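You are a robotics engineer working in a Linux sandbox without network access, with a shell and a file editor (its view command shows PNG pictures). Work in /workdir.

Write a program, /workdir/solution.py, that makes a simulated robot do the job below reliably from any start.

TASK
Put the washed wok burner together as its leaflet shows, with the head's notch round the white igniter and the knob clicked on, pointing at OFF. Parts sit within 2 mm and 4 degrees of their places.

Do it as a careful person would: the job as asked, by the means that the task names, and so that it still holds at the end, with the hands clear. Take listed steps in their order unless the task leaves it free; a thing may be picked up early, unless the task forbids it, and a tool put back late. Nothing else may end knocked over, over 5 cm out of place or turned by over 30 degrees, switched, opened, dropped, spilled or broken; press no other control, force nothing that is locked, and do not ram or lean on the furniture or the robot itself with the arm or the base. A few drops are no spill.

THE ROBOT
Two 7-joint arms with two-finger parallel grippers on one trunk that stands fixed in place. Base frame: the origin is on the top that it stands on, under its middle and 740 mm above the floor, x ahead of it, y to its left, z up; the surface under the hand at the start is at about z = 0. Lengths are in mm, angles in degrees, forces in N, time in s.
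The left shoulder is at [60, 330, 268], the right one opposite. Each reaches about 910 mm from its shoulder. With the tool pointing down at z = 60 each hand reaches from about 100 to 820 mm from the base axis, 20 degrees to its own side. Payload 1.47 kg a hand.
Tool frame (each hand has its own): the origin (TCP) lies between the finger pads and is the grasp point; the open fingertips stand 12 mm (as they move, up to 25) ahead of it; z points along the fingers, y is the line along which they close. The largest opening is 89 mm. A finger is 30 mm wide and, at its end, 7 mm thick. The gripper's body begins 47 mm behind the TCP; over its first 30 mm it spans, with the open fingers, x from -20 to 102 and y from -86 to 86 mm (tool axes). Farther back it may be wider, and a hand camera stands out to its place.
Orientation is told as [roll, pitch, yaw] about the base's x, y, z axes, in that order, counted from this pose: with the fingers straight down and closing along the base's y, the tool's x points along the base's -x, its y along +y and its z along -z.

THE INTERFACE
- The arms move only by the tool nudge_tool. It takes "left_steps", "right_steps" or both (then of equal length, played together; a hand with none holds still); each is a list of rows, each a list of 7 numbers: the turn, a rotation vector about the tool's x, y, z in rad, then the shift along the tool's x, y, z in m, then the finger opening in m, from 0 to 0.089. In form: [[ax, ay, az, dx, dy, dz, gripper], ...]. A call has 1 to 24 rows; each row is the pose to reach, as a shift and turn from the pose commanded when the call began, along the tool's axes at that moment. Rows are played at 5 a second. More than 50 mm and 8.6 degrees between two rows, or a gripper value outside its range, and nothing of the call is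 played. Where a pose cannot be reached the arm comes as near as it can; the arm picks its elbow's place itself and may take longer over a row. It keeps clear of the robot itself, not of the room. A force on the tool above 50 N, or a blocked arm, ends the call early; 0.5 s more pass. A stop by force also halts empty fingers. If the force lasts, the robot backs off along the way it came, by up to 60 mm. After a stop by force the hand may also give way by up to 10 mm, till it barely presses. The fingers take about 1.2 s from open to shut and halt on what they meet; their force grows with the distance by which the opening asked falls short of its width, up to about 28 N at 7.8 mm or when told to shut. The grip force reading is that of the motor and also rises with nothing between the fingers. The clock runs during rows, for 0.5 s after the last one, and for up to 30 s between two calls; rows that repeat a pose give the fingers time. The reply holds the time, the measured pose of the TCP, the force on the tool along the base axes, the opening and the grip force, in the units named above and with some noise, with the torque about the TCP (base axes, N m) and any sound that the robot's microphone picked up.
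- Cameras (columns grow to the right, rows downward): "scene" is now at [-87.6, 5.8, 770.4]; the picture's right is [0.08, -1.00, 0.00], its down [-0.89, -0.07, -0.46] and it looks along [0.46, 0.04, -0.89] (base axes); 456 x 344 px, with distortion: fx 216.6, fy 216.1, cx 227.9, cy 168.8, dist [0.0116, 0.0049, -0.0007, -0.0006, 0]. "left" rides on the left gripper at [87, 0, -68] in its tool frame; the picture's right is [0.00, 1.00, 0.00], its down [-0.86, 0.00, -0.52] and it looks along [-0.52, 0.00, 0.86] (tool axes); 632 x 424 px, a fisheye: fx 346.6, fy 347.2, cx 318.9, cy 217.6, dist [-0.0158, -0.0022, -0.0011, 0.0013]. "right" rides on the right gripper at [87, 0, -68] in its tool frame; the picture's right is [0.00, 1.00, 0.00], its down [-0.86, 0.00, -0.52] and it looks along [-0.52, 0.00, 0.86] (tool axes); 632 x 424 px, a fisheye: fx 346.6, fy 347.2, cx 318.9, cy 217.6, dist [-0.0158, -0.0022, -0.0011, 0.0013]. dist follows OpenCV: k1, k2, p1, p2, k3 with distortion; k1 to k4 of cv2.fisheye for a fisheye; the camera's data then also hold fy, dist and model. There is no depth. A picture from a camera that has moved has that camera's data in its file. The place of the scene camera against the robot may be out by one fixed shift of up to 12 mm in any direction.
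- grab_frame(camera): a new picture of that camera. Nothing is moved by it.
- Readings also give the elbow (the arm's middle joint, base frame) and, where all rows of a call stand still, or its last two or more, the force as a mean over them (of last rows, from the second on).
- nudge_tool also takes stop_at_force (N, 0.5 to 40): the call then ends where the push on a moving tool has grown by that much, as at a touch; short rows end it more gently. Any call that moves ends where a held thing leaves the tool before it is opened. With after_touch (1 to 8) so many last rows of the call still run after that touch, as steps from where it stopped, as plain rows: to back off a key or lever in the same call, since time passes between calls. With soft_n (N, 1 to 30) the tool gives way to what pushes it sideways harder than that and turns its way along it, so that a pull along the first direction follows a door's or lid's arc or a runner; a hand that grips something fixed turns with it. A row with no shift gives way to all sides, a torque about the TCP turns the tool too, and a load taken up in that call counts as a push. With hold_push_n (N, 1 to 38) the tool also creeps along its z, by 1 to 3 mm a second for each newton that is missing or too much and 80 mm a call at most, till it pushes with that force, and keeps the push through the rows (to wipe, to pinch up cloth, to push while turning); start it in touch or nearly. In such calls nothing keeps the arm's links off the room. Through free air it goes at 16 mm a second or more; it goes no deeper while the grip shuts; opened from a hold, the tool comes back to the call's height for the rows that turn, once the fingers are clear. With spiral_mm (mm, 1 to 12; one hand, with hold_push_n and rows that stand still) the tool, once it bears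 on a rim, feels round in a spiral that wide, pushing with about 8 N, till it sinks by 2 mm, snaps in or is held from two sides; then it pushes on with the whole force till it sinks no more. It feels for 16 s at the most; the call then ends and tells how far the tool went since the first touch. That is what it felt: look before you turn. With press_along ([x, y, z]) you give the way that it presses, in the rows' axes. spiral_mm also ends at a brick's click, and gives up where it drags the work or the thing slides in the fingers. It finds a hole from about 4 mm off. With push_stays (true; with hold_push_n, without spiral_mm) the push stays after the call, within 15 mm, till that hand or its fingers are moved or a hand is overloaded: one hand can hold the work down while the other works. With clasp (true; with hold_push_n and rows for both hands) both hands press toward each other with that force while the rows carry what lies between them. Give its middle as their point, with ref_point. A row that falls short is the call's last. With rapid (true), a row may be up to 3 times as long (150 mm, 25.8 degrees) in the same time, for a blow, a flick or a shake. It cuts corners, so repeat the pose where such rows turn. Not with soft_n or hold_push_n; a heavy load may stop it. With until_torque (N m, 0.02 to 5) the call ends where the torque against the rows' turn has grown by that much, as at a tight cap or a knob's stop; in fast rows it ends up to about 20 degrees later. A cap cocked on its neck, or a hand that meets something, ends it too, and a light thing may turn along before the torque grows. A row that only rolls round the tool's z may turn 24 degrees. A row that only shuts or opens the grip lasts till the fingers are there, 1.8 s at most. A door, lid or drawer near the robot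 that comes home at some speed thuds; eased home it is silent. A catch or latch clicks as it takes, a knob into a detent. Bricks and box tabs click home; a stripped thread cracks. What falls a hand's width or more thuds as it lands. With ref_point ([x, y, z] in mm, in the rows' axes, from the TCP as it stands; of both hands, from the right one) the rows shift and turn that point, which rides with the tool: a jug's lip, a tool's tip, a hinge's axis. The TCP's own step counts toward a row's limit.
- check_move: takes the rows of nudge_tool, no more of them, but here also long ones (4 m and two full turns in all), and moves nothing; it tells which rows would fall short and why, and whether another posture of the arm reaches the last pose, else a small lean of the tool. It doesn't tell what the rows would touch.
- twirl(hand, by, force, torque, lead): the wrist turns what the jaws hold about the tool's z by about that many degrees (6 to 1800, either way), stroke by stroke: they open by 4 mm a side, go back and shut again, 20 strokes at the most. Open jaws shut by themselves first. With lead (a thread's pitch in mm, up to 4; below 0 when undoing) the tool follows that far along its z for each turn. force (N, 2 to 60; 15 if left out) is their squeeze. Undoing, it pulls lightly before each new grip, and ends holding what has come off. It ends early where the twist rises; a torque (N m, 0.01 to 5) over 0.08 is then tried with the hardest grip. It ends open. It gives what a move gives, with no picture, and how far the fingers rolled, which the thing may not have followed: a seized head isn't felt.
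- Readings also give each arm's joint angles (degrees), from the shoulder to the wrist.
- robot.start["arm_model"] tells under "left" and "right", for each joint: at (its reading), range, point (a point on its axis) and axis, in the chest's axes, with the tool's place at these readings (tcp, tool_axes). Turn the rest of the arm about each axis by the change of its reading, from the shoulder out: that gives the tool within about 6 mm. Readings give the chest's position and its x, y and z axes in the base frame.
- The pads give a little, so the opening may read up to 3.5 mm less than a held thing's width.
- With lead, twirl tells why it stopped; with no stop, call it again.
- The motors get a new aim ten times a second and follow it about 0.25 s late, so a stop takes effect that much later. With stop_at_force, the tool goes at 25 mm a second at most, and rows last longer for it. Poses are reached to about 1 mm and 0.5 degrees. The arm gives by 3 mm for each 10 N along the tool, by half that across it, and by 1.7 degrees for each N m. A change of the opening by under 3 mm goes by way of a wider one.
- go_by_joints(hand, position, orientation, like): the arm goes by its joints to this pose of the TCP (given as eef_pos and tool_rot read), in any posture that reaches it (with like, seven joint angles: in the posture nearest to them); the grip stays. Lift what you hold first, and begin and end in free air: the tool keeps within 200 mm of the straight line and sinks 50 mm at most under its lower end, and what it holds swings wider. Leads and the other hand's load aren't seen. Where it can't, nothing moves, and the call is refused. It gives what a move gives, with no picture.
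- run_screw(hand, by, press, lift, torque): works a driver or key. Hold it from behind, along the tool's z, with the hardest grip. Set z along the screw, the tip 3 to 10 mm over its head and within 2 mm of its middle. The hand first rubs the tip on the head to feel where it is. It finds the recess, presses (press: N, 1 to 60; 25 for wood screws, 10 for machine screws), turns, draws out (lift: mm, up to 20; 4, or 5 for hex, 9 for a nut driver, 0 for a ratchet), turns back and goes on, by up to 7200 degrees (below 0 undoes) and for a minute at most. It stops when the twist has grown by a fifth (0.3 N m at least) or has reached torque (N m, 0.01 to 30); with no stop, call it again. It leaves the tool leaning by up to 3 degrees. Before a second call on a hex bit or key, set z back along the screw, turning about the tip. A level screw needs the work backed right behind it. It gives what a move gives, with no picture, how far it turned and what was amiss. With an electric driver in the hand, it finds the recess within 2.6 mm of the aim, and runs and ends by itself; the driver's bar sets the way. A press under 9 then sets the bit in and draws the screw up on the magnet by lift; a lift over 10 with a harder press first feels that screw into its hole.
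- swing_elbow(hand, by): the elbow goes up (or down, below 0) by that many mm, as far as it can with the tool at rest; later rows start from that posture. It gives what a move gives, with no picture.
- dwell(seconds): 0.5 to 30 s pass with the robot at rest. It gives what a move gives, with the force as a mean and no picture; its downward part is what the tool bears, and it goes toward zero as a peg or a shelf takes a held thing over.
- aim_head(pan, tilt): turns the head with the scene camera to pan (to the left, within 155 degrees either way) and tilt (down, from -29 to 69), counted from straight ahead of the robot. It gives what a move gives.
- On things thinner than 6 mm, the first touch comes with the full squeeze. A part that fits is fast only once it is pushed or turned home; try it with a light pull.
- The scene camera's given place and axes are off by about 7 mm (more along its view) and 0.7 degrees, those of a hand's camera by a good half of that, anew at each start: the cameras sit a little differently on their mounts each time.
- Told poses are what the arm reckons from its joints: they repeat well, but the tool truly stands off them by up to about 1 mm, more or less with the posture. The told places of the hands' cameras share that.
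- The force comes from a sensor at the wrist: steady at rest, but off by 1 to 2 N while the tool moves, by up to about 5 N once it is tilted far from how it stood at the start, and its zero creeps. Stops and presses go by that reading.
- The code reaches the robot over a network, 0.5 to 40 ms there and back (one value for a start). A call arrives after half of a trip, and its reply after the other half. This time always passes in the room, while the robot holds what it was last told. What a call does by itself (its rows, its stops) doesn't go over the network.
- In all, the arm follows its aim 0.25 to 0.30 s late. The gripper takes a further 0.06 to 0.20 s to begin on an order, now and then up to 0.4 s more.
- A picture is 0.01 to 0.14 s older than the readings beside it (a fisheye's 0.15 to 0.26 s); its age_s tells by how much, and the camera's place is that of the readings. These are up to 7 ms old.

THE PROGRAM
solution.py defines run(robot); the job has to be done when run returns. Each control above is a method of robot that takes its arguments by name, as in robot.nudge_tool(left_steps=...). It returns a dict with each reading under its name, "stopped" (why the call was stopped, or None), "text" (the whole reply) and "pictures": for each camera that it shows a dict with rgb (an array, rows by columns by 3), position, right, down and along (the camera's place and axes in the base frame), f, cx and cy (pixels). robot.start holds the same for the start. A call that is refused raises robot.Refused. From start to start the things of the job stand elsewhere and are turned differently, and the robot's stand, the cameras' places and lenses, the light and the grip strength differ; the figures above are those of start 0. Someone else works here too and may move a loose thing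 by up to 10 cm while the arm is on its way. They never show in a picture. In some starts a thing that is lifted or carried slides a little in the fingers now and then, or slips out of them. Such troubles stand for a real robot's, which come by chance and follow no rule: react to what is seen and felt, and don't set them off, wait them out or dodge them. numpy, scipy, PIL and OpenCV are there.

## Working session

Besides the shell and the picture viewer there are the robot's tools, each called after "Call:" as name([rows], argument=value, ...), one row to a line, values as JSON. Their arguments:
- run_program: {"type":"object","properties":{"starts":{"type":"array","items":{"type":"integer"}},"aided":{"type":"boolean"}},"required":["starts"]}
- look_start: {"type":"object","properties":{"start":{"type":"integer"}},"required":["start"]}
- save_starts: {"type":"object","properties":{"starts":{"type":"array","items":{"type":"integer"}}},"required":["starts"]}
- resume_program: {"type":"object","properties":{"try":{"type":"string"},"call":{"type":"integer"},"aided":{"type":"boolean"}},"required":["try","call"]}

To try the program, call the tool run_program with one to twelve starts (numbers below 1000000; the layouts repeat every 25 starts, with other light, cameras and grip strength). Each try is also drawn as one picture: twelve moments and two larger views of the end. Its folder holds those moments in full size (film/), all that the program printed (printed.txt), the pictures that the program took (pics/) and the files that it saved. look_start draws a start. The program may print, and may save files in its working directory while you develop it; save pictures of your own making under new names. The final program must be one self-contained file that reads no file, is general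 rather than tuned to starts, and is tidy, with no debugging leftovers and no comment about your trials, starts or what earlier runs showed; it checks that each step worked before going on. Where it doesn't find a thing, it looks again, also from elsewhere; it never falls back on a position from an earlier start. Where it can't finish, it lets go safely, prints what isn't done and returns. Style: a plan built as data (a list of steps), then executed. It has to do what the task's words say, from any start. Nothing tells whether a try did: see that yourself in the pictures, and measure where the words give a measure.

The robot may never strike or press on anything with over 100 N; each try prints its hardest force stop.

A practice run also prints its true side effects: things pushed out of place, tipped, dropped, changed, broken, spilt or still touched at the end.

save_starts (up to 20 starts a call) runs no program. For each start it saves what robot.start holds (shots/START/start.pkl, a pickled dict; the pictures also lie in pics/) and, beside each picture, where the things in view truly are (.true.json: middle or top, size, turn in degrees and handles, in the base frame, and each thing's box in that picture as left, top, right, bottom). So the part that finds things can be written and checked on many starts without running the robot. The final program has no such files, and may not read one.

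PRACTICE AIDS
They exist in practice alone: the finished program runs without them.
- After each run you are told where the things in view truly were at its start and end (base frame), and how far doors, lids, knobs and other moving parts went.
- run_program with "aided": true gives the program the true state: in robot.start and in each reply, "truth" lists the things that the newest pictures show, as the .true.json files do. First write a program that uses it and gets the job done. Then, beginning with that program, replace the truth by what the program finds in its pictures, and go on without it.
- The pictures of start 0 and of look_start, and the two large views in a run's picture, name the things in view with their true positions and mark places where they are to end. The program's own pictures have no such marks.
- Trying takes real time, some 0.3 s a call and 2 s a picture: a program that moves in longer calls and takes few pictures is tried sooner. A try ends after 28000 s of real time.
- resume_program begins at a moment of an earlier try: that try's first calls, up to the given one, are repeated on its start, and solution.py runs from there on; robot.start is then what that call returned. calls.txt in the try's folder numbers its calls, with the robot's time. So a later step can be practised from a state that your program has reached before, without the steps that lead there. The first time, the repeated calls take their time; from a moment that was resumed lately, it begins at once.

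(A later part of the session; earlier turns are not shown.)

```bash
cd /workdir; cat dev/job.py
```

```text
from finding import *
# ---------------------------------------------------------------- the job

FINGER_ROOM = 1.7       # the least gap between a finger and anything but the part that it holds
TOUCH = 4.0             # the force that counts as a touch
RELEASE = 6.0           # how far the fingers open to let go
LEAST_SHARE = 0.35      # of a part's edges that a picture has to bear out
ASIDES = (0, -0.5, 0.5, -1, 1, -2, 2, -3, 3, -4.5, 4.5, 6)
FLOOR = Shape([Solid(150, -10, 0)])


def wedge(foot, middle):
    """The space of the leaflet, which leans back behind the burner."""
    return Thing(Shape([Solid([(0, 0), (200, 0), (200, 270), (95, 270)], -300, 300, HIDDEN, turn(0, 90))]), shift(foot, middle))


class Job:
    """What is known of the burner and its parts, and the steps that put it together."""

    def __init__(self, robot):
        self.rig = Rig(robot)
        self.room, self.hands = self.rig.room, self.rig.hands
        self.stands = [Thing(Shape([Solid(65, 0, 12), Solid(48, 0, 270)]), shift(*hand.chain.shoulder[:2]))
                       for hand in self.hands.values()] + [Thing(Shape([Solid(55, 0, 60), Solid(30, 0, 700)]), shift(10))]
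        self.body = None        # the body's frame
        self.fitted = {}        # part: its frame in the body's
        self.loose = {}         # part: where it was last seen
        self.views = []         # pictures of the table from before anything was moved

    # ------------------------------------------------------------ the scene

    def assembly(self, body=None):
        body = self.body if body is None else body
        return [Thing(BODY.shape, body)] + [Thing(part.shape, body @ frame) for part, frame in self.fitted.items()]

    def scenery(self, without=None):
        return (self.stands + [self.room.tall['leaflet']] + self.assembly()
                + [thing for part, thing in self.loose.items() if part is not without])

    def update_room(self):
        drums = [Solid(40, 0, 31)] + [Solid(p.radius, 0, frame[2, 3] + p.height, frame=shift(*frame[:2, 3]))
                                      for p, frame in self.fitted.items()]
        self.room.tall['burner'] = Thing(Shape(drums), self.body)
        self.ceiling = self.body[2, 3] + max(drum.high for drum in drums) + 18

    def use(self, hand):
        hand.other.park()
        return hand

    def vantage(self, target, yaw, slant, reach, hands, leeway):
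        """The hand and the posture that come nearest to a wished view with little strain."""
        wishes = []
        for (rank, hand), aside, extra, steeper in product(enumerate(hands), ASIDES, (0, 25, 55, 90), (0, 0.5, 1)):
            side = (hand.bearing(target) if yaw is None else yaw) + aside * leeway
            tool = camera_at(target, side, slant * (1 - steeper), reach + extra)
            wishes.append((2 * rank + hand.stretch(tool) + aside ** 2 + (extra / 30) ** 2 + 16 * steeper, hand, tool))
        best = np.inf, hands[0], None
        for cost, hand, tool in sorted(wishes, key=lambda entry: entry[0]):
            if cost < best[0]:
                joints, strain = hand.best_posture(tool, OPEN)
                best = min(best, (cost + strain, hand, joints), key=lambda entry: entry[0])
        return best[1:]

    def look_at(self, target, yaw, slant, reach, favourite=None, only=False, leeway=30.0):
        """Looks at a place from about this side and this far, with a hand that can; yaw None leaves the side free."""
        own = favourite or min(self.hands.values(), key=lambda hand: hand.stretch(shift(*target)) + hand.parked / 2)
        for _ in range(3):
            hand, joints = self.vantage(target, yaw, slant, reach, [own] if only else [own, own.other], leeway)
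            with suppress(Trouble):
                self.use(hand).travel(joints)
                return hand.look()
        raise Trouble('no hand gets a view of the place')

    # ------------------------------------------------------------ getting to know the place

    def find_body(self):
        """Finds the body roughly, and with it what the arms have to keep clear of at first."""
        view = View(self.rig.robot.start['pictures']['scene'])
        for pan in (0, 25, -25, None):
            found = spot(view, BODY, PLATE_HEIGHT, [])
            if found:
                break
            if pan is None:
                raise Trouble('the burner is not in sight')
            self.rig.call('aim_head', pan=pan, tilt=60)
            view = View(self.rig.robot.grab_frame(camera='scene')['pictures']['scene'])
        self.body = found[0][1]
        edge = bare_table_ends([view], [], np.arange(200, 700, 4.0), np.arange(400, 1000, 4.0), 1, 0.12)
        self.room.left_wall = max(self.room.left_wall, edge - 35)
        self.room.tall['leaflet'] = wedge(self.body[0, 3] + 120, self.body[1, 3])
        self.update_room()

    def calibrate_camera(self, side):
        """Finds the body exactly, and how a hand's camera really sits, from views all round."""
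        hand = self.hands[side]
        for offset in (0, 30, -30):
            middle = self.body[:3, 3]
            view = self.look_at(middle, hand.bearing(middle) + offset, 10, 330, hand, True)
            for _, frame in spot(view, BODY, PLATE_HEIGHT, [], middle, 120)[:1]:
                body = Thing(BODY.shape, frame)
                slide(view, body, [], 12)
                body, share = refit([view], body, doubt((8, 8, 0.1), (0.1, 0.1, 3)), [], COARSE)
                self.body = body.frame
                LOG('rough body', side, share, self.body[:3, 3], yaw_of(self.body))  #dev
            self.update_room()
            middle = self.body[:3, 3]
            views = [self.look_at(middle, hand.bearing(middle) + offset / 2 + yaw, slant, 210, hand, True, 15)
                     for yaw, slant in ((45, 15), (135, 35), (-45, 35), (-135, 15))]
            mount, body, share = calibrate(views, self.body)
            LOG('calibrated', side, share, TW(mount), 'body', body[:3, 3], yaw_of(body), tilt_of(body))  #dev
            if share > 0.5:
                view.frame, hand.mount, self.body = view.told @ mount, mount, body
                self.views += [view] + views
                return self.update_room()
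        raise Trouble(f'the {side} camera does not make out the burner')

    def measure_room(self):
        scenery, middle = self.assembly(), self.body[1, 3]
        edge = bare_table_ends(self.views, scenery, np.arange(200, 700, 4.0), np.arange(400, 1000, 4.0), 1, 0.25)
        foot = bare_table_ends(self.views, scenery, np.arange(self.body[0, 3] + 100, 740, 3.0),
                               np.arange(middle - 120, middle + 120, 4.0), 0, 0.7)
        self.room.left_wall = max(self.room.left_wall, edge + 5)
        self.room.tall['leaflet'] = wedge(foot - 3, middle)
        LOG('room', self.room.left_wall, foot)  #dev

    def survey_views(self):
        """Vantage points that between them show the whole table: target, yaw and slant."""
        y = self.body[1, 3]
        return [entry for side in (-1, 1) for entry in (
            ((330, y + side * 250, 0), 180, 0), ((370, y + side * 450, 0), side * 90, 15))]

    def survey(self):
        """Looks over the table and notes where the parts lie."""
        views = [self.look_at(target, yaw, slant, 420) for target, yaw, slant in self.survey_views()]
        self.views += views
        self.measure_room()
        found = [(*entry, fitting.part) for fitting in FITTINGS for entry in self.candidates(views, fitting.part)]
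        for merit, thing, part in sorted(found, key=lambda entry: -entry[0]):
            LOG('  survey', part.name, round(merit, 2), ERR(part, thing))  #dev
            if merit > 0.2 and part not in self.loose and not self.taken(part, thing.frame):
                self.loose[part] = thing

    # ------------------------------------------------------------ finding a part

    def taken(self, part, frame):
        """Whether a place is that of another part of the same stuff, which could be mistaken for this one."""
        return any(other is not part and other.stuff == part.stuff and np.hypot(*(thing.frame - frame)[:2, 3]) < 20
                   for other, thing in self.loose.items())

    def lies(self, part, frame):
        """The heights on which a part may lie at a place, and how it may lean."""
        x, y, _ = apply(inverse(self.body), frame[:3, 3])
        if max(abs(x + 25) - 128, abs(y) - 108) > 0:
            return (0.0, BOARD_HEIGHT), part.tilts
        tops = {0.0} | {round(f[2, 3] + p.height) for p, f in self.fitted.items() if np.hypot(x, y) < p.radius + part.foot}
        return self.body[2, 3] + np.array(sorted(tops)), (8, 16)

    def candidates(self, views, part, near=None, bases=(BOARD_HEIGHT / 2,)):
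        """Places in some pictures that look like a part, each with its merit."""
        scenery, tried, found = self.scenery(part), [], []
        spots = [(*entry, view) for view in views for base in bases for entry in spot(view, part, base, scenery, near)]
        spots.sort(key=lambda entry: -entry[0])
        for likeness, frame, view in spots:
            fresh = all(distance(frame, other) > 20 for other in tried) and not self.taken(part, frame)
            if fresh and len(tried) < 3 and likeness > 0.55 * max([0.4] + [merit for merit, _ in found]):
                tried.append(frame)
                thing, share = examine([view], part, frame, scenery, *self.lies(part, frame))
                found.append((likeness * share, thing))
                if likeness * share > 0.55:
                    break
        return found

    def search(self, part, near):
        """Looks for a part, first round a place and then all over the table."""
        stops = [((*near[:2], 20), None, 15, 330)] * (near is not None)
        stops += [(target, yaw + aside, slant + more, 420 - 3 * more)
                  for aside, more in ((0, 0), (60, 15)) for target, yaw, slant in self.survey_views()]
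        stops += [((x, self.body[1, 3] + y, 0), 180, 20, 380) for x, y in ((330, 0), (150, 0), (150, -450), (150, 450))]
        for target, yaw, slant, reach in stops:
            try:
                view = self.look_at(target, yaw, slant, reach)
            except Trouble:
                continue
            found = self.candidates([view], part, None, (BOARD_HEIGHT / 2, PLATE_HEIGHT + 12))
            for merit, thing in sorted(found, key=lambda entry: -entry[0]):
                LOG('  search', part.name, round(merit, 2), ERR(part, thing))  #dev
                self.loose[part] = thing
                view = self.study(part) if merit > 0.2 else None
                if view:
                    return view
        self.loose.pop(part, None)
        raise Lost(f'the {part.name} is not to be found')

    def study(self, part, yaw=None, favourite=None):
        """Takes a close look at where a part should be; gives the view if it is there."""
        place = self.loose[part].frame[:3, 3]
        view = self.look_at(place + UP * part.level, yaw, 32, 170 + part.radius / 2, favourite)
        return view if self.recognise(part, [view]) else None

    def recognise(self, part, views):
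        """Finds a part's pose from close views, the first of which is the newest."""
        known, scenery = self.loose[part], self.scenery(part)
        thing, share = examine(views, part, known.frame, scenery, *self.lies(part, known.frame))
        if share < 0.55:
            spots = spot(views[0], part, known.frame[2, 3], scenery, known.frame[:3, 3], 110)
            for _, frame in [entry for entry in spots if not self.taken(part, entry[1])][:2]:
                other = examine(views, part, frame, scenery, *self.lies(part, frame))
                thing, share = max((thing, share), other, key=lambda entry: entry[1])
        LOG('  recognise', part.name, len(views), round(share, 2), ERR(part, thing))  #dev
        if share > LEAST_SHARE:
            self.loose[part] = thing
        return share > LEAST_SHARE

    # ------------------------------------------------------------ planning a hold

    def leeway(self, things, tool, widths):
        """How far the tool has to stay above a pose for the fingers to be clear; None if that is too far."""
        return next((up for up in range(5) if hand_gap(things, shift(z=up) @ tool, widths) > FINGER_ROOM), None)

    def seating(self, fitting, hand, grip, width):
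        """The best way to seat a part that is held so: cost, turn about its axis, and height to let go at."""
        options, things = [(np.inf, None, None)], self.assembly() + [self.room.tall['leaflet']]
        for angle in range(0, 360, fitting.part.period or 15):
            tool = self.body @ fitting.seat @ turn(2, angle) @ grip
            options.append((hand.best_posture(tool, width, True)[1], angle, tool))
        best = options[0]
        for strain, angle, tool in sorted(options, key=lambda entry: entry[0]):
            if strain >= best[0]:
                return best
            drop = self.leeway(things, tool, (width, width + RELEASE))
            if drop is not None:
                high = shift(z=self.ceiling - (self.body @ fitting.seat)[2, 3]) @ tool
                cramped = max(0, 5 - hand_gap(things, shift(z=drop) @ tool, (width + RELEASE,))) / 2
                cost = strain + drop + cramped + hand.best_posture(high, width)[1]
                best = min(best, (cost, angle, drop), key=lambda entry: entry[0])

    def hover(self, tool):
        """The pose above a hold from which the open hand looks at the part."""
        return tool @ shift(z=-(max(CLUTTER_HEIGHT + 28, tool[2, 3] + 35) - tool[2, 3] + 22) / -tool[2, 2])

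    def choose(self, fitting, shunned, only=None):
        """The hand, the hold and the tool pose that take a part with the least strain and with room for the fingers.

        The costs are added in stages, each time for the option that is cheapest so far.
        """
        part, frame = fitting.part, self.loose[fitting.part].frame
        things, options, seatings = self.scenery(part), [], {}
        floor = [Thing(FLOOR, frame)] * bool(tilt_of(frame) < 1.5 and frame[2, 3] < 2 * BOARD_HEIGHT)
        for hand, hold in only or product(self.hands.values(), fitting.holds):
            tool = frame @ hold.frame
            avoided = sum(8 / (1 + (np.linalg.norm(tool[:3] - other[:3], axis=0) @ (1.5, 1.5, 0, 0.04)) ** 2) for other in shunned)
            avoided += 0.3 * np.linalg.norm(tool[:3, 0] - hand.last_choice[:3, 0])
            options.append((hold.cost + avoided + hand.stretch(tool), 0, len(options), hand, hold, 0))
        heapq.heapify(options)
        while options:
            cost, stage, number, hand, hold, up = heapq.heappop(options)
            tool, widths = frame @ shift(z=up) @ hold.frame, (hold.width, hold.width + hold.slack)
            if stage == 0:
                cost += hand.best_posture(tool, widths[1], True)[1]
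            elif stage == 1:
                cost += hand.best_posture(self.hover(tool), OPEN)[1]
            elif stage == 2:
                key = hand, (inverse(hold.grip)[:3, 0 if part.period else 2:].round(1) + 0.0).tobytes()
                if key not in seatings:
                    seatings[key] = self.seating(fitting, hand, hold.grip, hold.width)[0]
                cost += seatings[key]
            elif stage == 3:
                up = self.leeway(things + floor, tool, widths)
                room = min(hand_gap(things, tool @ shift(z=-back), widths[1:]) for back in (12, 30, 60))
                cost += np.inf if up is None or room < FINGER_ROOM else 2 * up + max(0, 10 - room) / 2
            else:
                LOG('  choose', hand.side, 'cost %.1f hold cost %.1f up %d' % (cost, hold.cost, up), 'yaw %.0f tilt %.0f' % (yaw_of(tool @ pose(TOOL_DOWN)), tilt_of(tool)))  #dev
                hand.last_choice = tool
                return hand, hold, tool
            if np.isfinite(cost):
                heapq.heappush(options, (cost, stage + 1, number, hand, hold, up))
        raise Trouble(f'no hand can take the {part.name} as it lies')

    # ------------------------------------------------------------ picking up

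    def approach(self, fitting, shunned):
        """Brings an open hand over a part whose pose two close views agree on; gives the hand, hold and tool pose."""
        part = fitting.part
        for _ in range(4):
            known = self.loose.get(part)
            view = known and self.study(part, *self.side_view(fitting, shunned))
            view = view or self.search(part, known.frame[:3, 3] if known else None)
            for _ in range(3):
                hand, hold, planned = self.choose(fitting, shunned)
                self.use(hand).travel(hand.best_posture(self.hover(planned), OPEN)[0])
                newest = hand.look()
                if not self.recognise(part, [newest, view]):
                    self.recognise(part, [newest])
                    break
                near = [(hand, other) for other in fitting.holds if other.width == hold.width
                        and alike(planned, self.loose[part].frame @ other.frame, 15, 12)]
                with suppress(Trouble):
                    if near:
                        return self.choose(fitting, shunned, near)
        raise Trouble(f'the {part.name} does not stay put')

    def side_view(self, fitting, shunned):
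        """The side to study a part from, across the way in which a hand is likely to come, and that hand."""
        try:
            hand, _, tool = self.choose(fitting, shunned)
        except Trouble:
            return None, None
        yaw = yaw_of(tool @ pose(TOOL_DOWN))
        return yaw + np.copysign(80, wrap(hand.bearing(tool[:3, 3]) - yaw)), hand

    def pick(self, fitting, shunned):
        """Takes a part and lifts it; gives the hand that has it."""
        part = fitting.part
        hand, hold, tool = self.approach(fitting, shunned)
        shunned.append(tool)
        hand.order = hold.width + hold.slack
        hand.move(tool @ shift(z=-part.height - 12), step=10)
        hand.grip(hand.order)
        hand.move(tool, step=4, stop_at_force=TOUCH)
        LOG('  down', TW(inverse(tool) @ hand.tool))  #dev
        if not alike(hand.tool, tool, 4, 4):
            raise Trouble(f'the fingers met something beside the {part.name}')
        hand.grip(0)
        LOG('  gripped', hand.width, hold.width)  #dev
        if abs(hand.width - hold.width) > 3:
            raise Trouble(f'the fingers missed the {part.name}')
        hand.take(part, inverse(hand.tool) @ self.loose.pop(part).frame @ hold.frame @ inverse(hold.grip))
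        hand.move(hand.aim @ shift(z=-10), step=5)
        hand.rise(self.ceiling)
        self.watch_load(hand, hand.look(), self.scenery())
        return hand

    def watch_load(self, hand, view, scenery):
        """Checks that a hand still has its part, and finds how that sits in the fingers."""
        hand.check_load()
        thing, share = follow([view], hand.part, Thing(hand.part.shape, hand.tool @ hand.held), scenery, hand.pinch)
        LOG('  held', round(share, 2), 'change', TW(inverse(hand.tool @ hand.held) @ thing.frame), ERR(hand.part, thing))  #dev
        if share > 0.25:
            hand.take(hand.part, inverse(hand.tool) @ thing.frame)
        return share

    # ------------------------------------------------------------ putting on

    def watch_burner(self, view, scenery):
        """The body's frame as a view shows it; also notes how the parts on it have shifted."""
        things = self.assembly()
        shares = fit([view], [(things, doubt((1.5, 1.5, 0.7), (0.15, 0.15, 0.4)))], scenery)[1]
        body = things[0].frame
        if self.fitted:
            fit([view], [([thing], part.doubt((0.5, 0.5, 0.01), 0.01, 0.5)) for part, thing in zip(self.fitted, things[1:])],
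                scenery + things[:1], FINE[2:])
            self.fitted = {part: inverse(body) @ thing.frame for part, thing in zip(self.fitted, things[1:])}
        LOG('  burner', np.array([s[0] for s in shares.values()]).round(2), TW(inverse(self.body) @ body), [f[:2, 3].round(1).tolist() for f in self.fitted.values()])  #dev
        return body

    def goal(self, fitting):
        """Where a part belongs in the body's frame: on the body's axis, as far as the play of its guide allows."""
        if fitting.host is BODY:
            return fitting.seat
        host = self.fitted[fitting.host]
        play = np.linalg.norm(host[:2, 3])
        pulled = shift(*host[:2, 3] * max(0, 1 - 0.5 / (play + 1e-6)))
        return pulled @ fitting.seat @ turn(2, wrap(yaw_of(host), 90) if fitting.host is GRATE else 0)

    def misfit(self, fitting, frame):
        """How a part at this frame in the body's is out: sideways, upward, by tilt and by turn."""
        off = inverse(self.goal(fitting)) @ frame
        period = fitting.part.period
        return np.array([np.hypot(*off[:2, 3]), off[2, 3], tilt_of(off), abs(wrap(yaw_of(off), period)) if period else 0])

    def sight(self, hand):
        """Looks at the held part and the burner together; gives the body's frame."""
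        view = hand.look()
        self.watch_load(hand, view, self.scenery())
        return self.watch_burner(view, [Thing(hand.part.shape, hand.tool @ hand.held)])

    def put_on(self, fitting, hand):
        """Carries a part over its seat and lowers it in by eye and by touch; tells whether it went home."""
        part = fitting.part
        _, angle, drop = self.seating(fitting, hand, inverse(hand.held), hand.width)
        if angle is None:
            raise Trouble(f'the {part.name} cannot go on as it is held')

        def tool_at(body, height, aside=(0, 0)):
            return body @ shift(*aside, height) @ self.goal(fitting) @ turn(2, angle) @ inverse(hand.held)
        above = self.ceiling - (self.body @ fitting.seat)[2, 3]
        hand.travel(hand.best_posture(tool_at(self.body, above), hand.width)[0])
        hand.check_load()
        body = self.body
        for aside, limit in (((0, 0), 1.0), ((0, 0), 1.3), ((1, 0), 2.2), ((-0.5, 0.9), 2.2), ((-0.5, -0.9), 2.2)):
            hand.move(tool_at(body, fitting.depth + 14), step=5, stop_at_force=2 * TOUCH)
            body = self.sight(hand)
            hand.move(tool_at(body, fitting.depth + 3, aside), step=5, stop_at_force=2 * TOUCH)
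            LOG('  entry', TW(inverse(hand.aim) @ hand.tool))  #dev
            drop = self.leeway(self.assembly(body), tool_at(body, 0), (hand.width, hand.width + RELEASE))
            drop = 4 if drop is None else drop
            touched = hand.move(tool_at(body, drop or -2, aside), step=2, stop_at_force=TOUCH)
            LOG('  felt', self.misfit(fitting, inverse(body) @ hand.tool @ hand.held))  #dev
            if fitting.clicks and self.click_on(hand, apply(inverse(tool_at(body, 0)), hand.tool[:3, 3])):
                return True
            body = self.sight(hand)
            seen = self.misfit(fitting, inverse(body) @ hand.tool @ hand.held)
            LOG('  lowered', 'drop', drop, bool(touched), 'seen', seen, hand.reading('ft_force'))  #dev
            if not fitting.clicks and (seen < (limit, max(drop + 1.2, 2.6), 3, limit + 0.7)).all():
                return True
            hand.move(shift(z=fitting.depth + 3) @ hand.aim, step=5)
        hand.move(tool_at(body, fitting.depth + 3), step=5, stop_at_force=2 * TOUCH)
        hand.move(tool_at(body, drop), step=2, stop_at_force=TOUCH)
        return False

    def click_on(self, hand, short):
        """Feels a held part onto its pin and presses it home; tells whether it then withstands a light pull."""
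        if np.linalg.norm(short) > 3 or self.rig.reply.get('heard') != 'snap':
            hand.press(12, spiral_mm=4)
        fast = hand.move(shift(z=4) @ hand.aim, step=0.4, stop_at_force=2)
        LOG('  click', short, bool(fast), hand.reading('ft_force'))  #dev
        return bool(fast) and self.rig.reply.get('heard') != 'pop'

    def let_go(self, hand):
        """Opens the fingers a little, draws back and notes where a part was left."""
        if hand.part:
            self.loose[hand.part] = Thing(hand.part.shape, hand.tool @ hand.held)
        hand.take(None)
        if hand.order == 0:
            hand.grip(hand.width + RELEASE)
        if hand.tool[2, 3] < self.ceiling + 20:
            hand.move(hand.aim @ shift(z=-20), step=5)
        hand.rise(max(CLUTTER_HEIGHT + 18, self.ceiling * (distance(hand.tool, self.body) < 260)))
        if hand.order < OPEN:
            hand.grip(OPEN)

    def check(self, fitting, hand, limit):
        """Tells whether a part that was let go sits in its place, looking from more sides if need be."""
        part, views, goal = fitting.part, [hand.look()], self.body @ self.goal(fitting)
        left, facing = self.loose[part].frame, yaw_of(hand.tool @ pose(TOOL_DOWN))
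        self.loose[part] = thing = Thing(part.shape, shift(z=goal[2, 3] - left[2, 3]) @ left)
        for aside in (0, 110, -110):
            if aside:
                views.append(self.look_at(goal[:3, 3], facing + aside, 30, 170 + part.radius / 2))
            body = self.watch_burner(views[-1], [thing])
            views[-1].frame = self.body @ inverse(body) @ views[-1].frame
            found, share = follow(views, part, thing, self.scenery(part), thing.frame)
            out = self.misfit(fitting, inverse(self.body) @ found.frame)
            LOG('  check', len(views), round(share, 2), out, ERR(part, found))  #dev
            if share > LEAST_SHARE and (abs(out) < (limit, 1.8, 3, 2.8)).all() and (aside or part is not HEAD):
                self.fitted[part] = pose(spin(2, yaw_of(inverse(self.body) @ found.frame)),
                                         (*apply(inverse(self.body), found.frame[:3, 3])[:2], fitting.seat[2, 3]))
                del self.loose[part]
                self.update_room()
                return True
        self.loose[part] = found if share > LEAST_SHARE else thing
        return False

    def set_down(self, hand):
        """After a mishap: lowers whatever the hand still holds till it rests, and clears the hand."""
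        if hand.part and hand.has_load():
            hand.move(shift(z=-(hand.tool @ hand.held)[2, 3]) @ hand.aim, step=10, stop_at_force=TOUCH)
        self.let_go(hand)

    def fit_part(self, fitting):
        """Picks a part up, puts it on and checks it, as often as it takes."""
        shunned = []
        for limit in np.minimum(np.linspace(1.4, 2.8, 8), 1.9):
            try:
                LOG('==', fitting.part.name, self.rig.calls, self.rig.reply['time_s'])  #dev
                hand = self.pick(fitting, shunned)
                home = self.put_on(fitting, hand)
                self.let_go(hand)
                if (home or not fitting.clicks) and self.check(fitting, hand, limit):
                    return
            except Lost:
                raise
            except Trouble as trouble:
                print(f'{fitting.part.name}: {trouble}')
                self.clear_hands()
        raise Trouble(f'the {fitting.part.name} does not go on')

    def clear_hands(self):
        for hand in self.hands.values():
            if not hand.parked:
                self.set_down(hand)

    def withdraw(self):
        for hand in self.hands.values():
            hand.park()


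PLAN = [('find the burner', Job.find_body),
        ('calibrate the left camera', Job.calibrate_camera, 'left'),
        ('calibrate the right camera', Job.calibrate_camera, 'right'),
        ('find the parts', Job.survey),
        *[(f'put on the {fitting.part.name}', Job.fit_part, fitting) for fitting in FITTINGS],
        ('take the hands away', Job.withdraw)]


def run(robot):
    job = Job(robot)
    DEV(job)  #dev
    for number, (title, action, *arguments) in enumerate(PLAN):
        try:
            action(job, *arguments)
            print('done:', title)
        except Trouble as trouble:
            print(f'Stopped, as {trouble}. Not done:', '; '.join(step[0] for step in PLAN[number:]))
            with suppress(Trouble):
                job.clear_hands()
                job.withdraw()
            return
```

```bash
cd /workdir; cat dev/parts.py dev/finding.py
```

```text
from motion import *
# ---------------------------------------------------------------- the burner and its parts

CELL = 2.0
QUARTERS = [turn(2, angle) for angle in (0, 90, 180, 270)]
PLATE_HEIGHT, BOARD_HEIGHT = 55.0, 9.0
SPINDLE = shift(-123.6, -60.1)
NOTCH = [(25, -4.2), (52, -9.2), (52, 9.2), (25, 4.2)]
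SLOTS = [[(-66, -5), (66, -5), (66, 5), (-66, 5)], [(-5, -66), (5, -66), (5, 66), (-5, 66)]]


class Part:
    """How a piece of the burner looks. A loose part's frame lies under its middle."""

    def __init__(self, name, stuff, solids, level, period=0, yaws=(0,), turn_step=None, tilts=(), spacing=2.0):
        self.name, self.stuff, self.shape = name, stuff, Shape(solids, spacing)
        self.level = level      # the height of its widest section
        self.period = period    # the turn after which it looks the same; 0 for a round part
        self.tilts = tilts      # how it may lean when it lies across a board's edge
        reaches, heights = np.linalg.norm(self.shape.points[:, :2], axis=1), self.shape.points[:, 2]
        self.radius, self.height, self.foot = reaches.max(), heights.max(), reaches[heights < heights.min() + 1].max()
        steps = np.arange(-self.radius // CELL - 7, self.radius // CELL + 8) * CELL
        steps = steps - steps.mean()
        section = np.stack(np.broadcast_arrays(steps[:, None], steps, level), -1)
        self.stencils = {}      # for each yaw, where the section lies and where its surroundings do
        for yaw in yaws:
            gap = self.shape.gap(apply(turn(2, -yaw), section))
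            self.stencils[yaw] = [np.float32(zone / zone.sum()) for zone in (gap < 0.8, (gap > 5) & (gap < 13))]
        self.turn_step, self.marks = turn_step, None
        if turn_step:           # the edges that show how a nearly round part is turned
            self.marks = Shape(solids, 1.0)
            circling = np.cross(UP, unit(self.marks.points * (1, 1, 0)))
            self.marks.keep(abs((circling * self.marks.directions).sum(1)) < 0.9)

    def doubt(self, mm, tilt, yaw):
        return doubt(mm, (tilt, tilt, yaw if self.period else 0.01))


# The body's frame lies on its top plate in the burner's middle, with x toward the back, as OFF is seen from the knob.
BODY = Part('burner body', RED,
            [box(-153.5, 102.5, -108.5, 108.5, -50, -2.2, RED), tube(37.8, 40.2, 0, 6, STEEL), tube(40.2, 41.5, 0, 3, STEEL),
             tube(22, 25.7, 0, 11.8, STEEL), Solid(2.8, 0, 30.8, WHITE, shift(-33)), Solid(2.9, 0, 13, BRASS, SPINDLE),
             Solid(3.8, 0, 0.5, BRASS)]
            + [box(-8.3, 8.3, -8.3, 8.3, 0, 5.7, STEEL, q @ shift(80, 80), [box(-5.7, 5.7, -5.7, 5.7, 0, 5.7)]) for q in QUARTERS],
            -12, 360, range(-60, 61, 3))
PAN = Part('drip pan', STEEL, [tube(43.2, 74.6, 0, 1.8, STEEL), tube(72.3, 74.6, 1.8, 14.3, STEEL)], 1.7, tilts=(4,))
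HEAD = Part('burner head', STEEL,
            [Solid(20.5, 0, 14.1, STEEL), Solid(50.8, 14.1, 21.6, STEEL, cuts=[Solid(NOTCH, 14.1, 21.6)]),
             tube(48.5, 50.8, 21.6, 27.5, STEEL, [NOTCH]), Solid(9.6, 21.6, 32.7, STEEL)],
            21, 360, turn_step=3, tilts=(17,))
RING = Part('brass flame ring', BRASS, [tube(38.7, 46.85, 0, 12.4, BRASS)], 7, tilts=(9,))
COVER = Part('black ring cover', IRON, [tube(38.1, 51.3, 6, 9.4, IRON), tube(48.5, 51.3, 0, 6, IRON)], 7, tilts=(7,))
CROWN = Part('brass flame crown', BRASS, [tube(10.95, 16.8, 0, 15.6, BRASS)], 9, tilts=(20, 29), spacing=1.2)
CAP = Part('black burner cap', IRON, [Solid(21.5, 5, 9.3, IRON), tube(18.5, 21.5, 0, 5, IRON)], 7, tilts=(16,), spacing=1.2)
GRATE = Part('square grate', IRON,
             [s for q in QUARTERS for s in (
                 box(76.3, 83.7, 76.3, 83.7, 0, 19.3, IRON, q), box(76.3, 83.7, -83.7, 83.7, 19.3, 25.7, IRON, q),
                 box(76.3, 83.7, -3.7, 3.7, 25.7, 44.8, IRON, q), box(44.2, 83.7, -3.7, 3.7, 44.8, 54.3, IRON, q))],
             22, 90, range(0, 90, 4), tilts=(3,), spacing=3.0)
WOK_RING = Part('wok ring', IRON,
                [tube(60, 64.9, 0, 7, IRON, SLOTS), tube(60, 64.9, 7, 17.2, IRON)]
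                + [Solid([(58, 17.2), (64.9, 17.2), (64.9, 29.5), (62.5, 29.5)], -2.9, 2.9, IRON, q @ turn(0, 90)) for q in QUARTERS],
                10, 90, turn_step=1.5, tilts=(7,))
KNOB = Part('gas knob', IRON,
            [Solid(17.8, 0, 13, IRON), box(-15.5, 15.2, -5.4, 5.4, 13, 27.5, IRON), box(2, 15.2, -1.65, 1.65, 27.5, 27.9, WHITE)],
            10, 360, turn_step=5, tilts=(18,), spacing=1.2)


class Hold:
    """A way to take a part, closing along its radius, with the fingertips' lowest corner at a spot.

    The tool may lean in the plane of its pads, or pry across it; the part then tips to the pads as they shut.
    """

    def __init__(self, spot, width, slack, lean, pry, cost):
        side = np.copysign(1, lean)
        leaning = (shift(side * max(6, 15 - abs(lean) / 2)) @ turn(1, lean) @ pose(TOOL_DOWN)
                   @ shift(15 * side, 0, -finger_reach(width)))
        self.frame, self.grip = spot @ turn(0, pry) @ leaning, spot @ leaning   # the tool on the part, coming and shut
        self.width, self.slack, self.cost = width, slack, cost + abs(lean) / 4 + abs(pry) / 2


def holds(radius, height, width, slack, angles=range(0, 360, 15), leans=(0,), pries=(0,), places=(np.eye(4),), cost=0.0):
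    """Holds this far out and this high, at some angles round a part."""
    return [Hold(place @ turn(2, angle) @ shift(0, radius, height) @ turn(2, flip), width, slack, lean, pry, cost)
            for place, angle, flip, lean, pry in product(places, angles, (0, 180) if radius else (0,), leans, pries)]


class Fitting:
    """How one part goes on: its seat in the body's frame, what guides it and over how many mm, and how to hold it."""

    def __init__(self, part, seat, host, depth, ways, clicks=False):
        self.part, self.seat, self.host, self.depth, self.holds, self.clicks = part, seat, host, depth, ways, clicks


SLIGHT, STEEP, PRIES = (0, -12, 12, -24, 24), (0, -12, 12, -24, 24, -36, 36, -46, 46), (0, -8, 8)
FITTINGS = [
    Fitting(PAN, np.eye(4), BODY, 6, holds(72.8, 4, 4.3, 14, pries=PRIES)),
    Fitting(HEAD, turn(2, 180), BODY, 17,    # held, if it can be, with the notch toward the camera
            holds(0, 23.5, 20, 16, range(135, 226, 9), SLIGHT) + holds(0, 23.5, 20, 16, range(-120, 121, 15), SLIGHT, cost=12)),
    Fitting(RING, shift(z=22), HEAD, 6, holds(41.5, 4.5, 11.1, 14, pries=PRIES + (-15, 15))),
    Fitting(COVER, shift(z=29), RING, 6, holds(43.2, 4.3, 15.8, 14, pries=PRIES + (-15, 15))),
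    Fitting(CROWN, shift(z=22), HEAD, 11, holds(0, 4, 34, 16, leans=STEEP)),
    Fitting(CAP, shift(z=31.3), CROWN, 5, holds(0, 2, 42.9, 16, leans=SLIGHT)),
    Fitting(GRATE, np.eye(4), BODY, 6, holds(0, 42.5, 8.1, 16, (0, 180), places=[q @ shift(57) for q in QUARTERS])),
    Fitting(WOK_RING, shift(z=48), GRATE, 7, holds(61.5, 2.5, 6.6, 14, (28, 45, 62), pries=PRIES, places=QUARTERS)),
    Fitting(KNOB, SPINDLE @ shift(z=2.4), BODY, 12,
            holds(0, 15, 11.9, 16, (0, 180), STEEP) + holds(0, 2.5, 35.6, 16, leans=STEEP, cost=4), clicks=True),
]
from parts import *
# ---------------------------------------------------------------- finding things


def spot(view, part, base, scenery, near=None, radius=200.0):
    """The likeliest places of a part in a picture, if it lies on this height: a list of likeness and frame."""
    centre, size = ((370, 0), (400, 900)) if near is None else (near[:2], (radius + part.radius,) * 2)
    xs, ys = (np.arange(c - s, c + s, CELL) for c, s in zip(centre, size))
    looks, seen = view.from_above(part.stuff, xs, ys, base + part.level, scenery)
    rows, columns = (np.flatnonzero(seen.any(axis)) for axis in (1, 0))
    if not len(rows):
        return []
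    window = slice(max(rows[0] - 40, 0), rows[-1] + 40), slice(max(columns[0] - 40, 0), columns[-1] + 40)
    xs, ys, looks, seen = xs[window[0]], ys[window[1]], looks[window], seen[window]
    scores = []
    for stencils in part.stencils.values():
        sums = [[cv2.filter2D(layer, -1, stencil, borderType=cv2.BORDER_CONSTANT) for layer in (looks, seen)]
                for stencil in stencils]
        (inside, shown), (outside, round_it) = sums
        scores.append((inside / (shown + 0.01) - outside / (round_it + 0.01)) * ramp(np.minimum(shown, round_it), 0.2, 0.8))
    best, yaws = np.max(scores, 0), np.array(list(part.stencils))[np.argmax(scores, 0)]
    peaks = np.argwhere((best == ndimage.maximum_filter(best, 15)) & (best > 0.15))
    found = [(best[i, j], shift(xs[i], ys[j], base) @ turn(2, yaws[i, j])) for i, j in peaks]
    return sorted(found, key=lambda entry: -entry[0])[:3]


def bare_table_ends(views, scenery, xs, ys, axis, least):
    """How far along x or y a strip of the table is seen to be bare wood over more than some share of its width."""
    looks, seen = np.sum([view.from_above(TABLE, xs, ys, 0.0, scenery) for view in views], 0)
    evidence = ((looks - least * seen) / np.maximum(seen, 1)).sum(1 - axis)
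    return (xs, ys)[axis][np.cumsum(evidence).argmax()]


def slide(view, thing, scenery, reach=6.0):
    """Shifts a thing on the level to where its edges agree best with a picture, and tells how well."""
    edges = Edges(view, thing, scenery + [thing])
    if len(edges.local) < 20:
        return 0.0
    steps = np.arange(-reach, reach + 0.1, 1.2)
    shifts = np.stack(np.meshgrid(steps, steps, 0), -1).reshape(-1, 3)
    support = edges.support(shifts)
    thing.frame = shift(*shifts[support.argmax()]) @ thing.frame
    return support.max()


def refit(views, thing, spread, scenery, reaches=FINE):
    """A thing fitted to some pictures, and the least share of it that one of them bears out."""
    thing = Thing(thing.shape, thing.frame)
    return thing, fit(views, [([thing], spread)], scenery, reaches)[1][thing].min()


def follow(views, part, thing, scenery, pivot):
    """Refits a part that most likely is where it was, but may have slid, or tipped about a pivot's x and y."""
    results = [(*refit(views, thing, part.doubt(1.5, 2.5, 2.5), scenery), 0.06),
               (*refit(views, thing, part.doubt(6, 8, 8), scenery, WIDE), 0.0)]
    if max(share for _, share, _ in results) < 0.72:
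        tipped = [Thing(part.shape, pivot @ turn(0, x) @ turn(1, y) @ inverse(pivot) @ thing.frame)
                  for x, y in product((-14, -7, 0, 7, 14), (-24, -12, 0, 12, 24))]
        for guess in sorted(tipped, key=lambda guess: -slide(views[0], guess, scenery, 3.6))[:3]:
            results.append((*refit(views, guess, part.doubt(3, 5, 5), scenery, COARSE), -0.03))
    return max(results, key=lambda entry: entry[1] + entry[2])[:2]


def best_turn(views, part, thing, scenery):
    """Turns a nearly round part about its axis to where its marks show in the pictures."""
    def agreement(angle):
        turned = Thing(part.marks, thing.frame @ turn(2, angle))
        found = [Edges(view, turned, scenery + [Thing(part.shape, turned.frame)]) for view in views]
        return sum(edges.support(np.zeros((1, 3)))[0] * len(edges.local) for edges in found if len(edges.local))
    thing.frame = thing.frame @ turn(2, max(np.arange(0, part.period, part.turn_step), key=agreement))


def examine(views, part, rough, scenery, bases, tilts):
    """The full pose of a part that was spotted in the first view, and the least share of it borne out."""
    eye, middle = views[0].frame[:3, 3], apply(rough, UP * part.level)
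    lies = [shift(z=base) for base in bases]
    lies += [turn(2, way) @ shift(z=bases[0] + part.foot * np.sin(np.radians(tilt))) @ turn(0, tilt) @ turn(2, -way)
             for tilt in tilts for way in range(0, 360, 45)]
    guesses = []
    for lie in lies:
        lie = lie @ turn(2, yaw_of(rough))
        lifted = apply(lie, UP * part.level)
        on_ray = middle + (eye - middle) * (lifted[2] - middle[2]) / (eye[2] - middle[2])
        thing = Thing(part.shape, shift(*(on_ray - lifted)) @ lie)
        guesses.append((slide(views[0], thing, scenery), thing))
    flat, leaning = guesses[:len(bases)], sorted(guesses[len(bases):], key=lambda entry: -entry[0])[:3]
    level, free = part.doubt((6, 6, 0.7), 0.5, 6), part.doubt((6, 6, 5), 5, 6)
    results = [(*refit(views, thing, level, scenery, COARSE[2:]), level, 0.03) for _, thing in flat]
    results += [(*refit(views, thing, free, scenery, COARSE[2:]), free, 0.0) for _, thing in leaning]
    thing, share, spread, _ = max(results, key=lambda entry: entry[1] + entry[3])
    if part.marks:
        best_turn(views, part, thing, scenery)
        return refit(views, thing, spread, scenery)
    return thing, share


def calibrate(views, rough):
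    """From views all round the body: the camera's error of place, the body's frame and the mean share borne out."""
    frames = []
    for view in views:
        body = Thing(BODY.shape, rough)
        slide(view, body, [], 18)
        frames.append(refit([view], body, doubt(8, 2), [], COARSE)[0].frame)

    def misses(x):
        mount, back = from_twist(x[:6]), inverse(rough @ from_twist(x[6:]))
        gaps = [to_twist(back @ view.told @ mount @ inverse(view.frame) @ frame) for view, frame in zip(views, frames)]
        return np.r_[(np.array(gaps) / doubt(1, 0.4)).ravel(), x[:6] / doubt(8, 1), x[6:] / doubt((50, 50, 0.3), (0.1, 0.1, 10))]
    x = least_squares(misses, np.zeros(12), loss='soft_l1').x
    body = Thing(BODY.shape, rough @ from_twist(x[6:]))
    for view in views:
        view.frame = view.told @ from_twist(x[:6])
    rest, shares = fit(views, [([body], doubt((5, 5, 0.2), (0.1, 0.1, 3)))], mount=doubt(3, 0.5))
    for view in views:
        view.frame = view.frame @ rest
    return from_twist(x[:6]) @ rest, body.frame, shares[body].mean()
```

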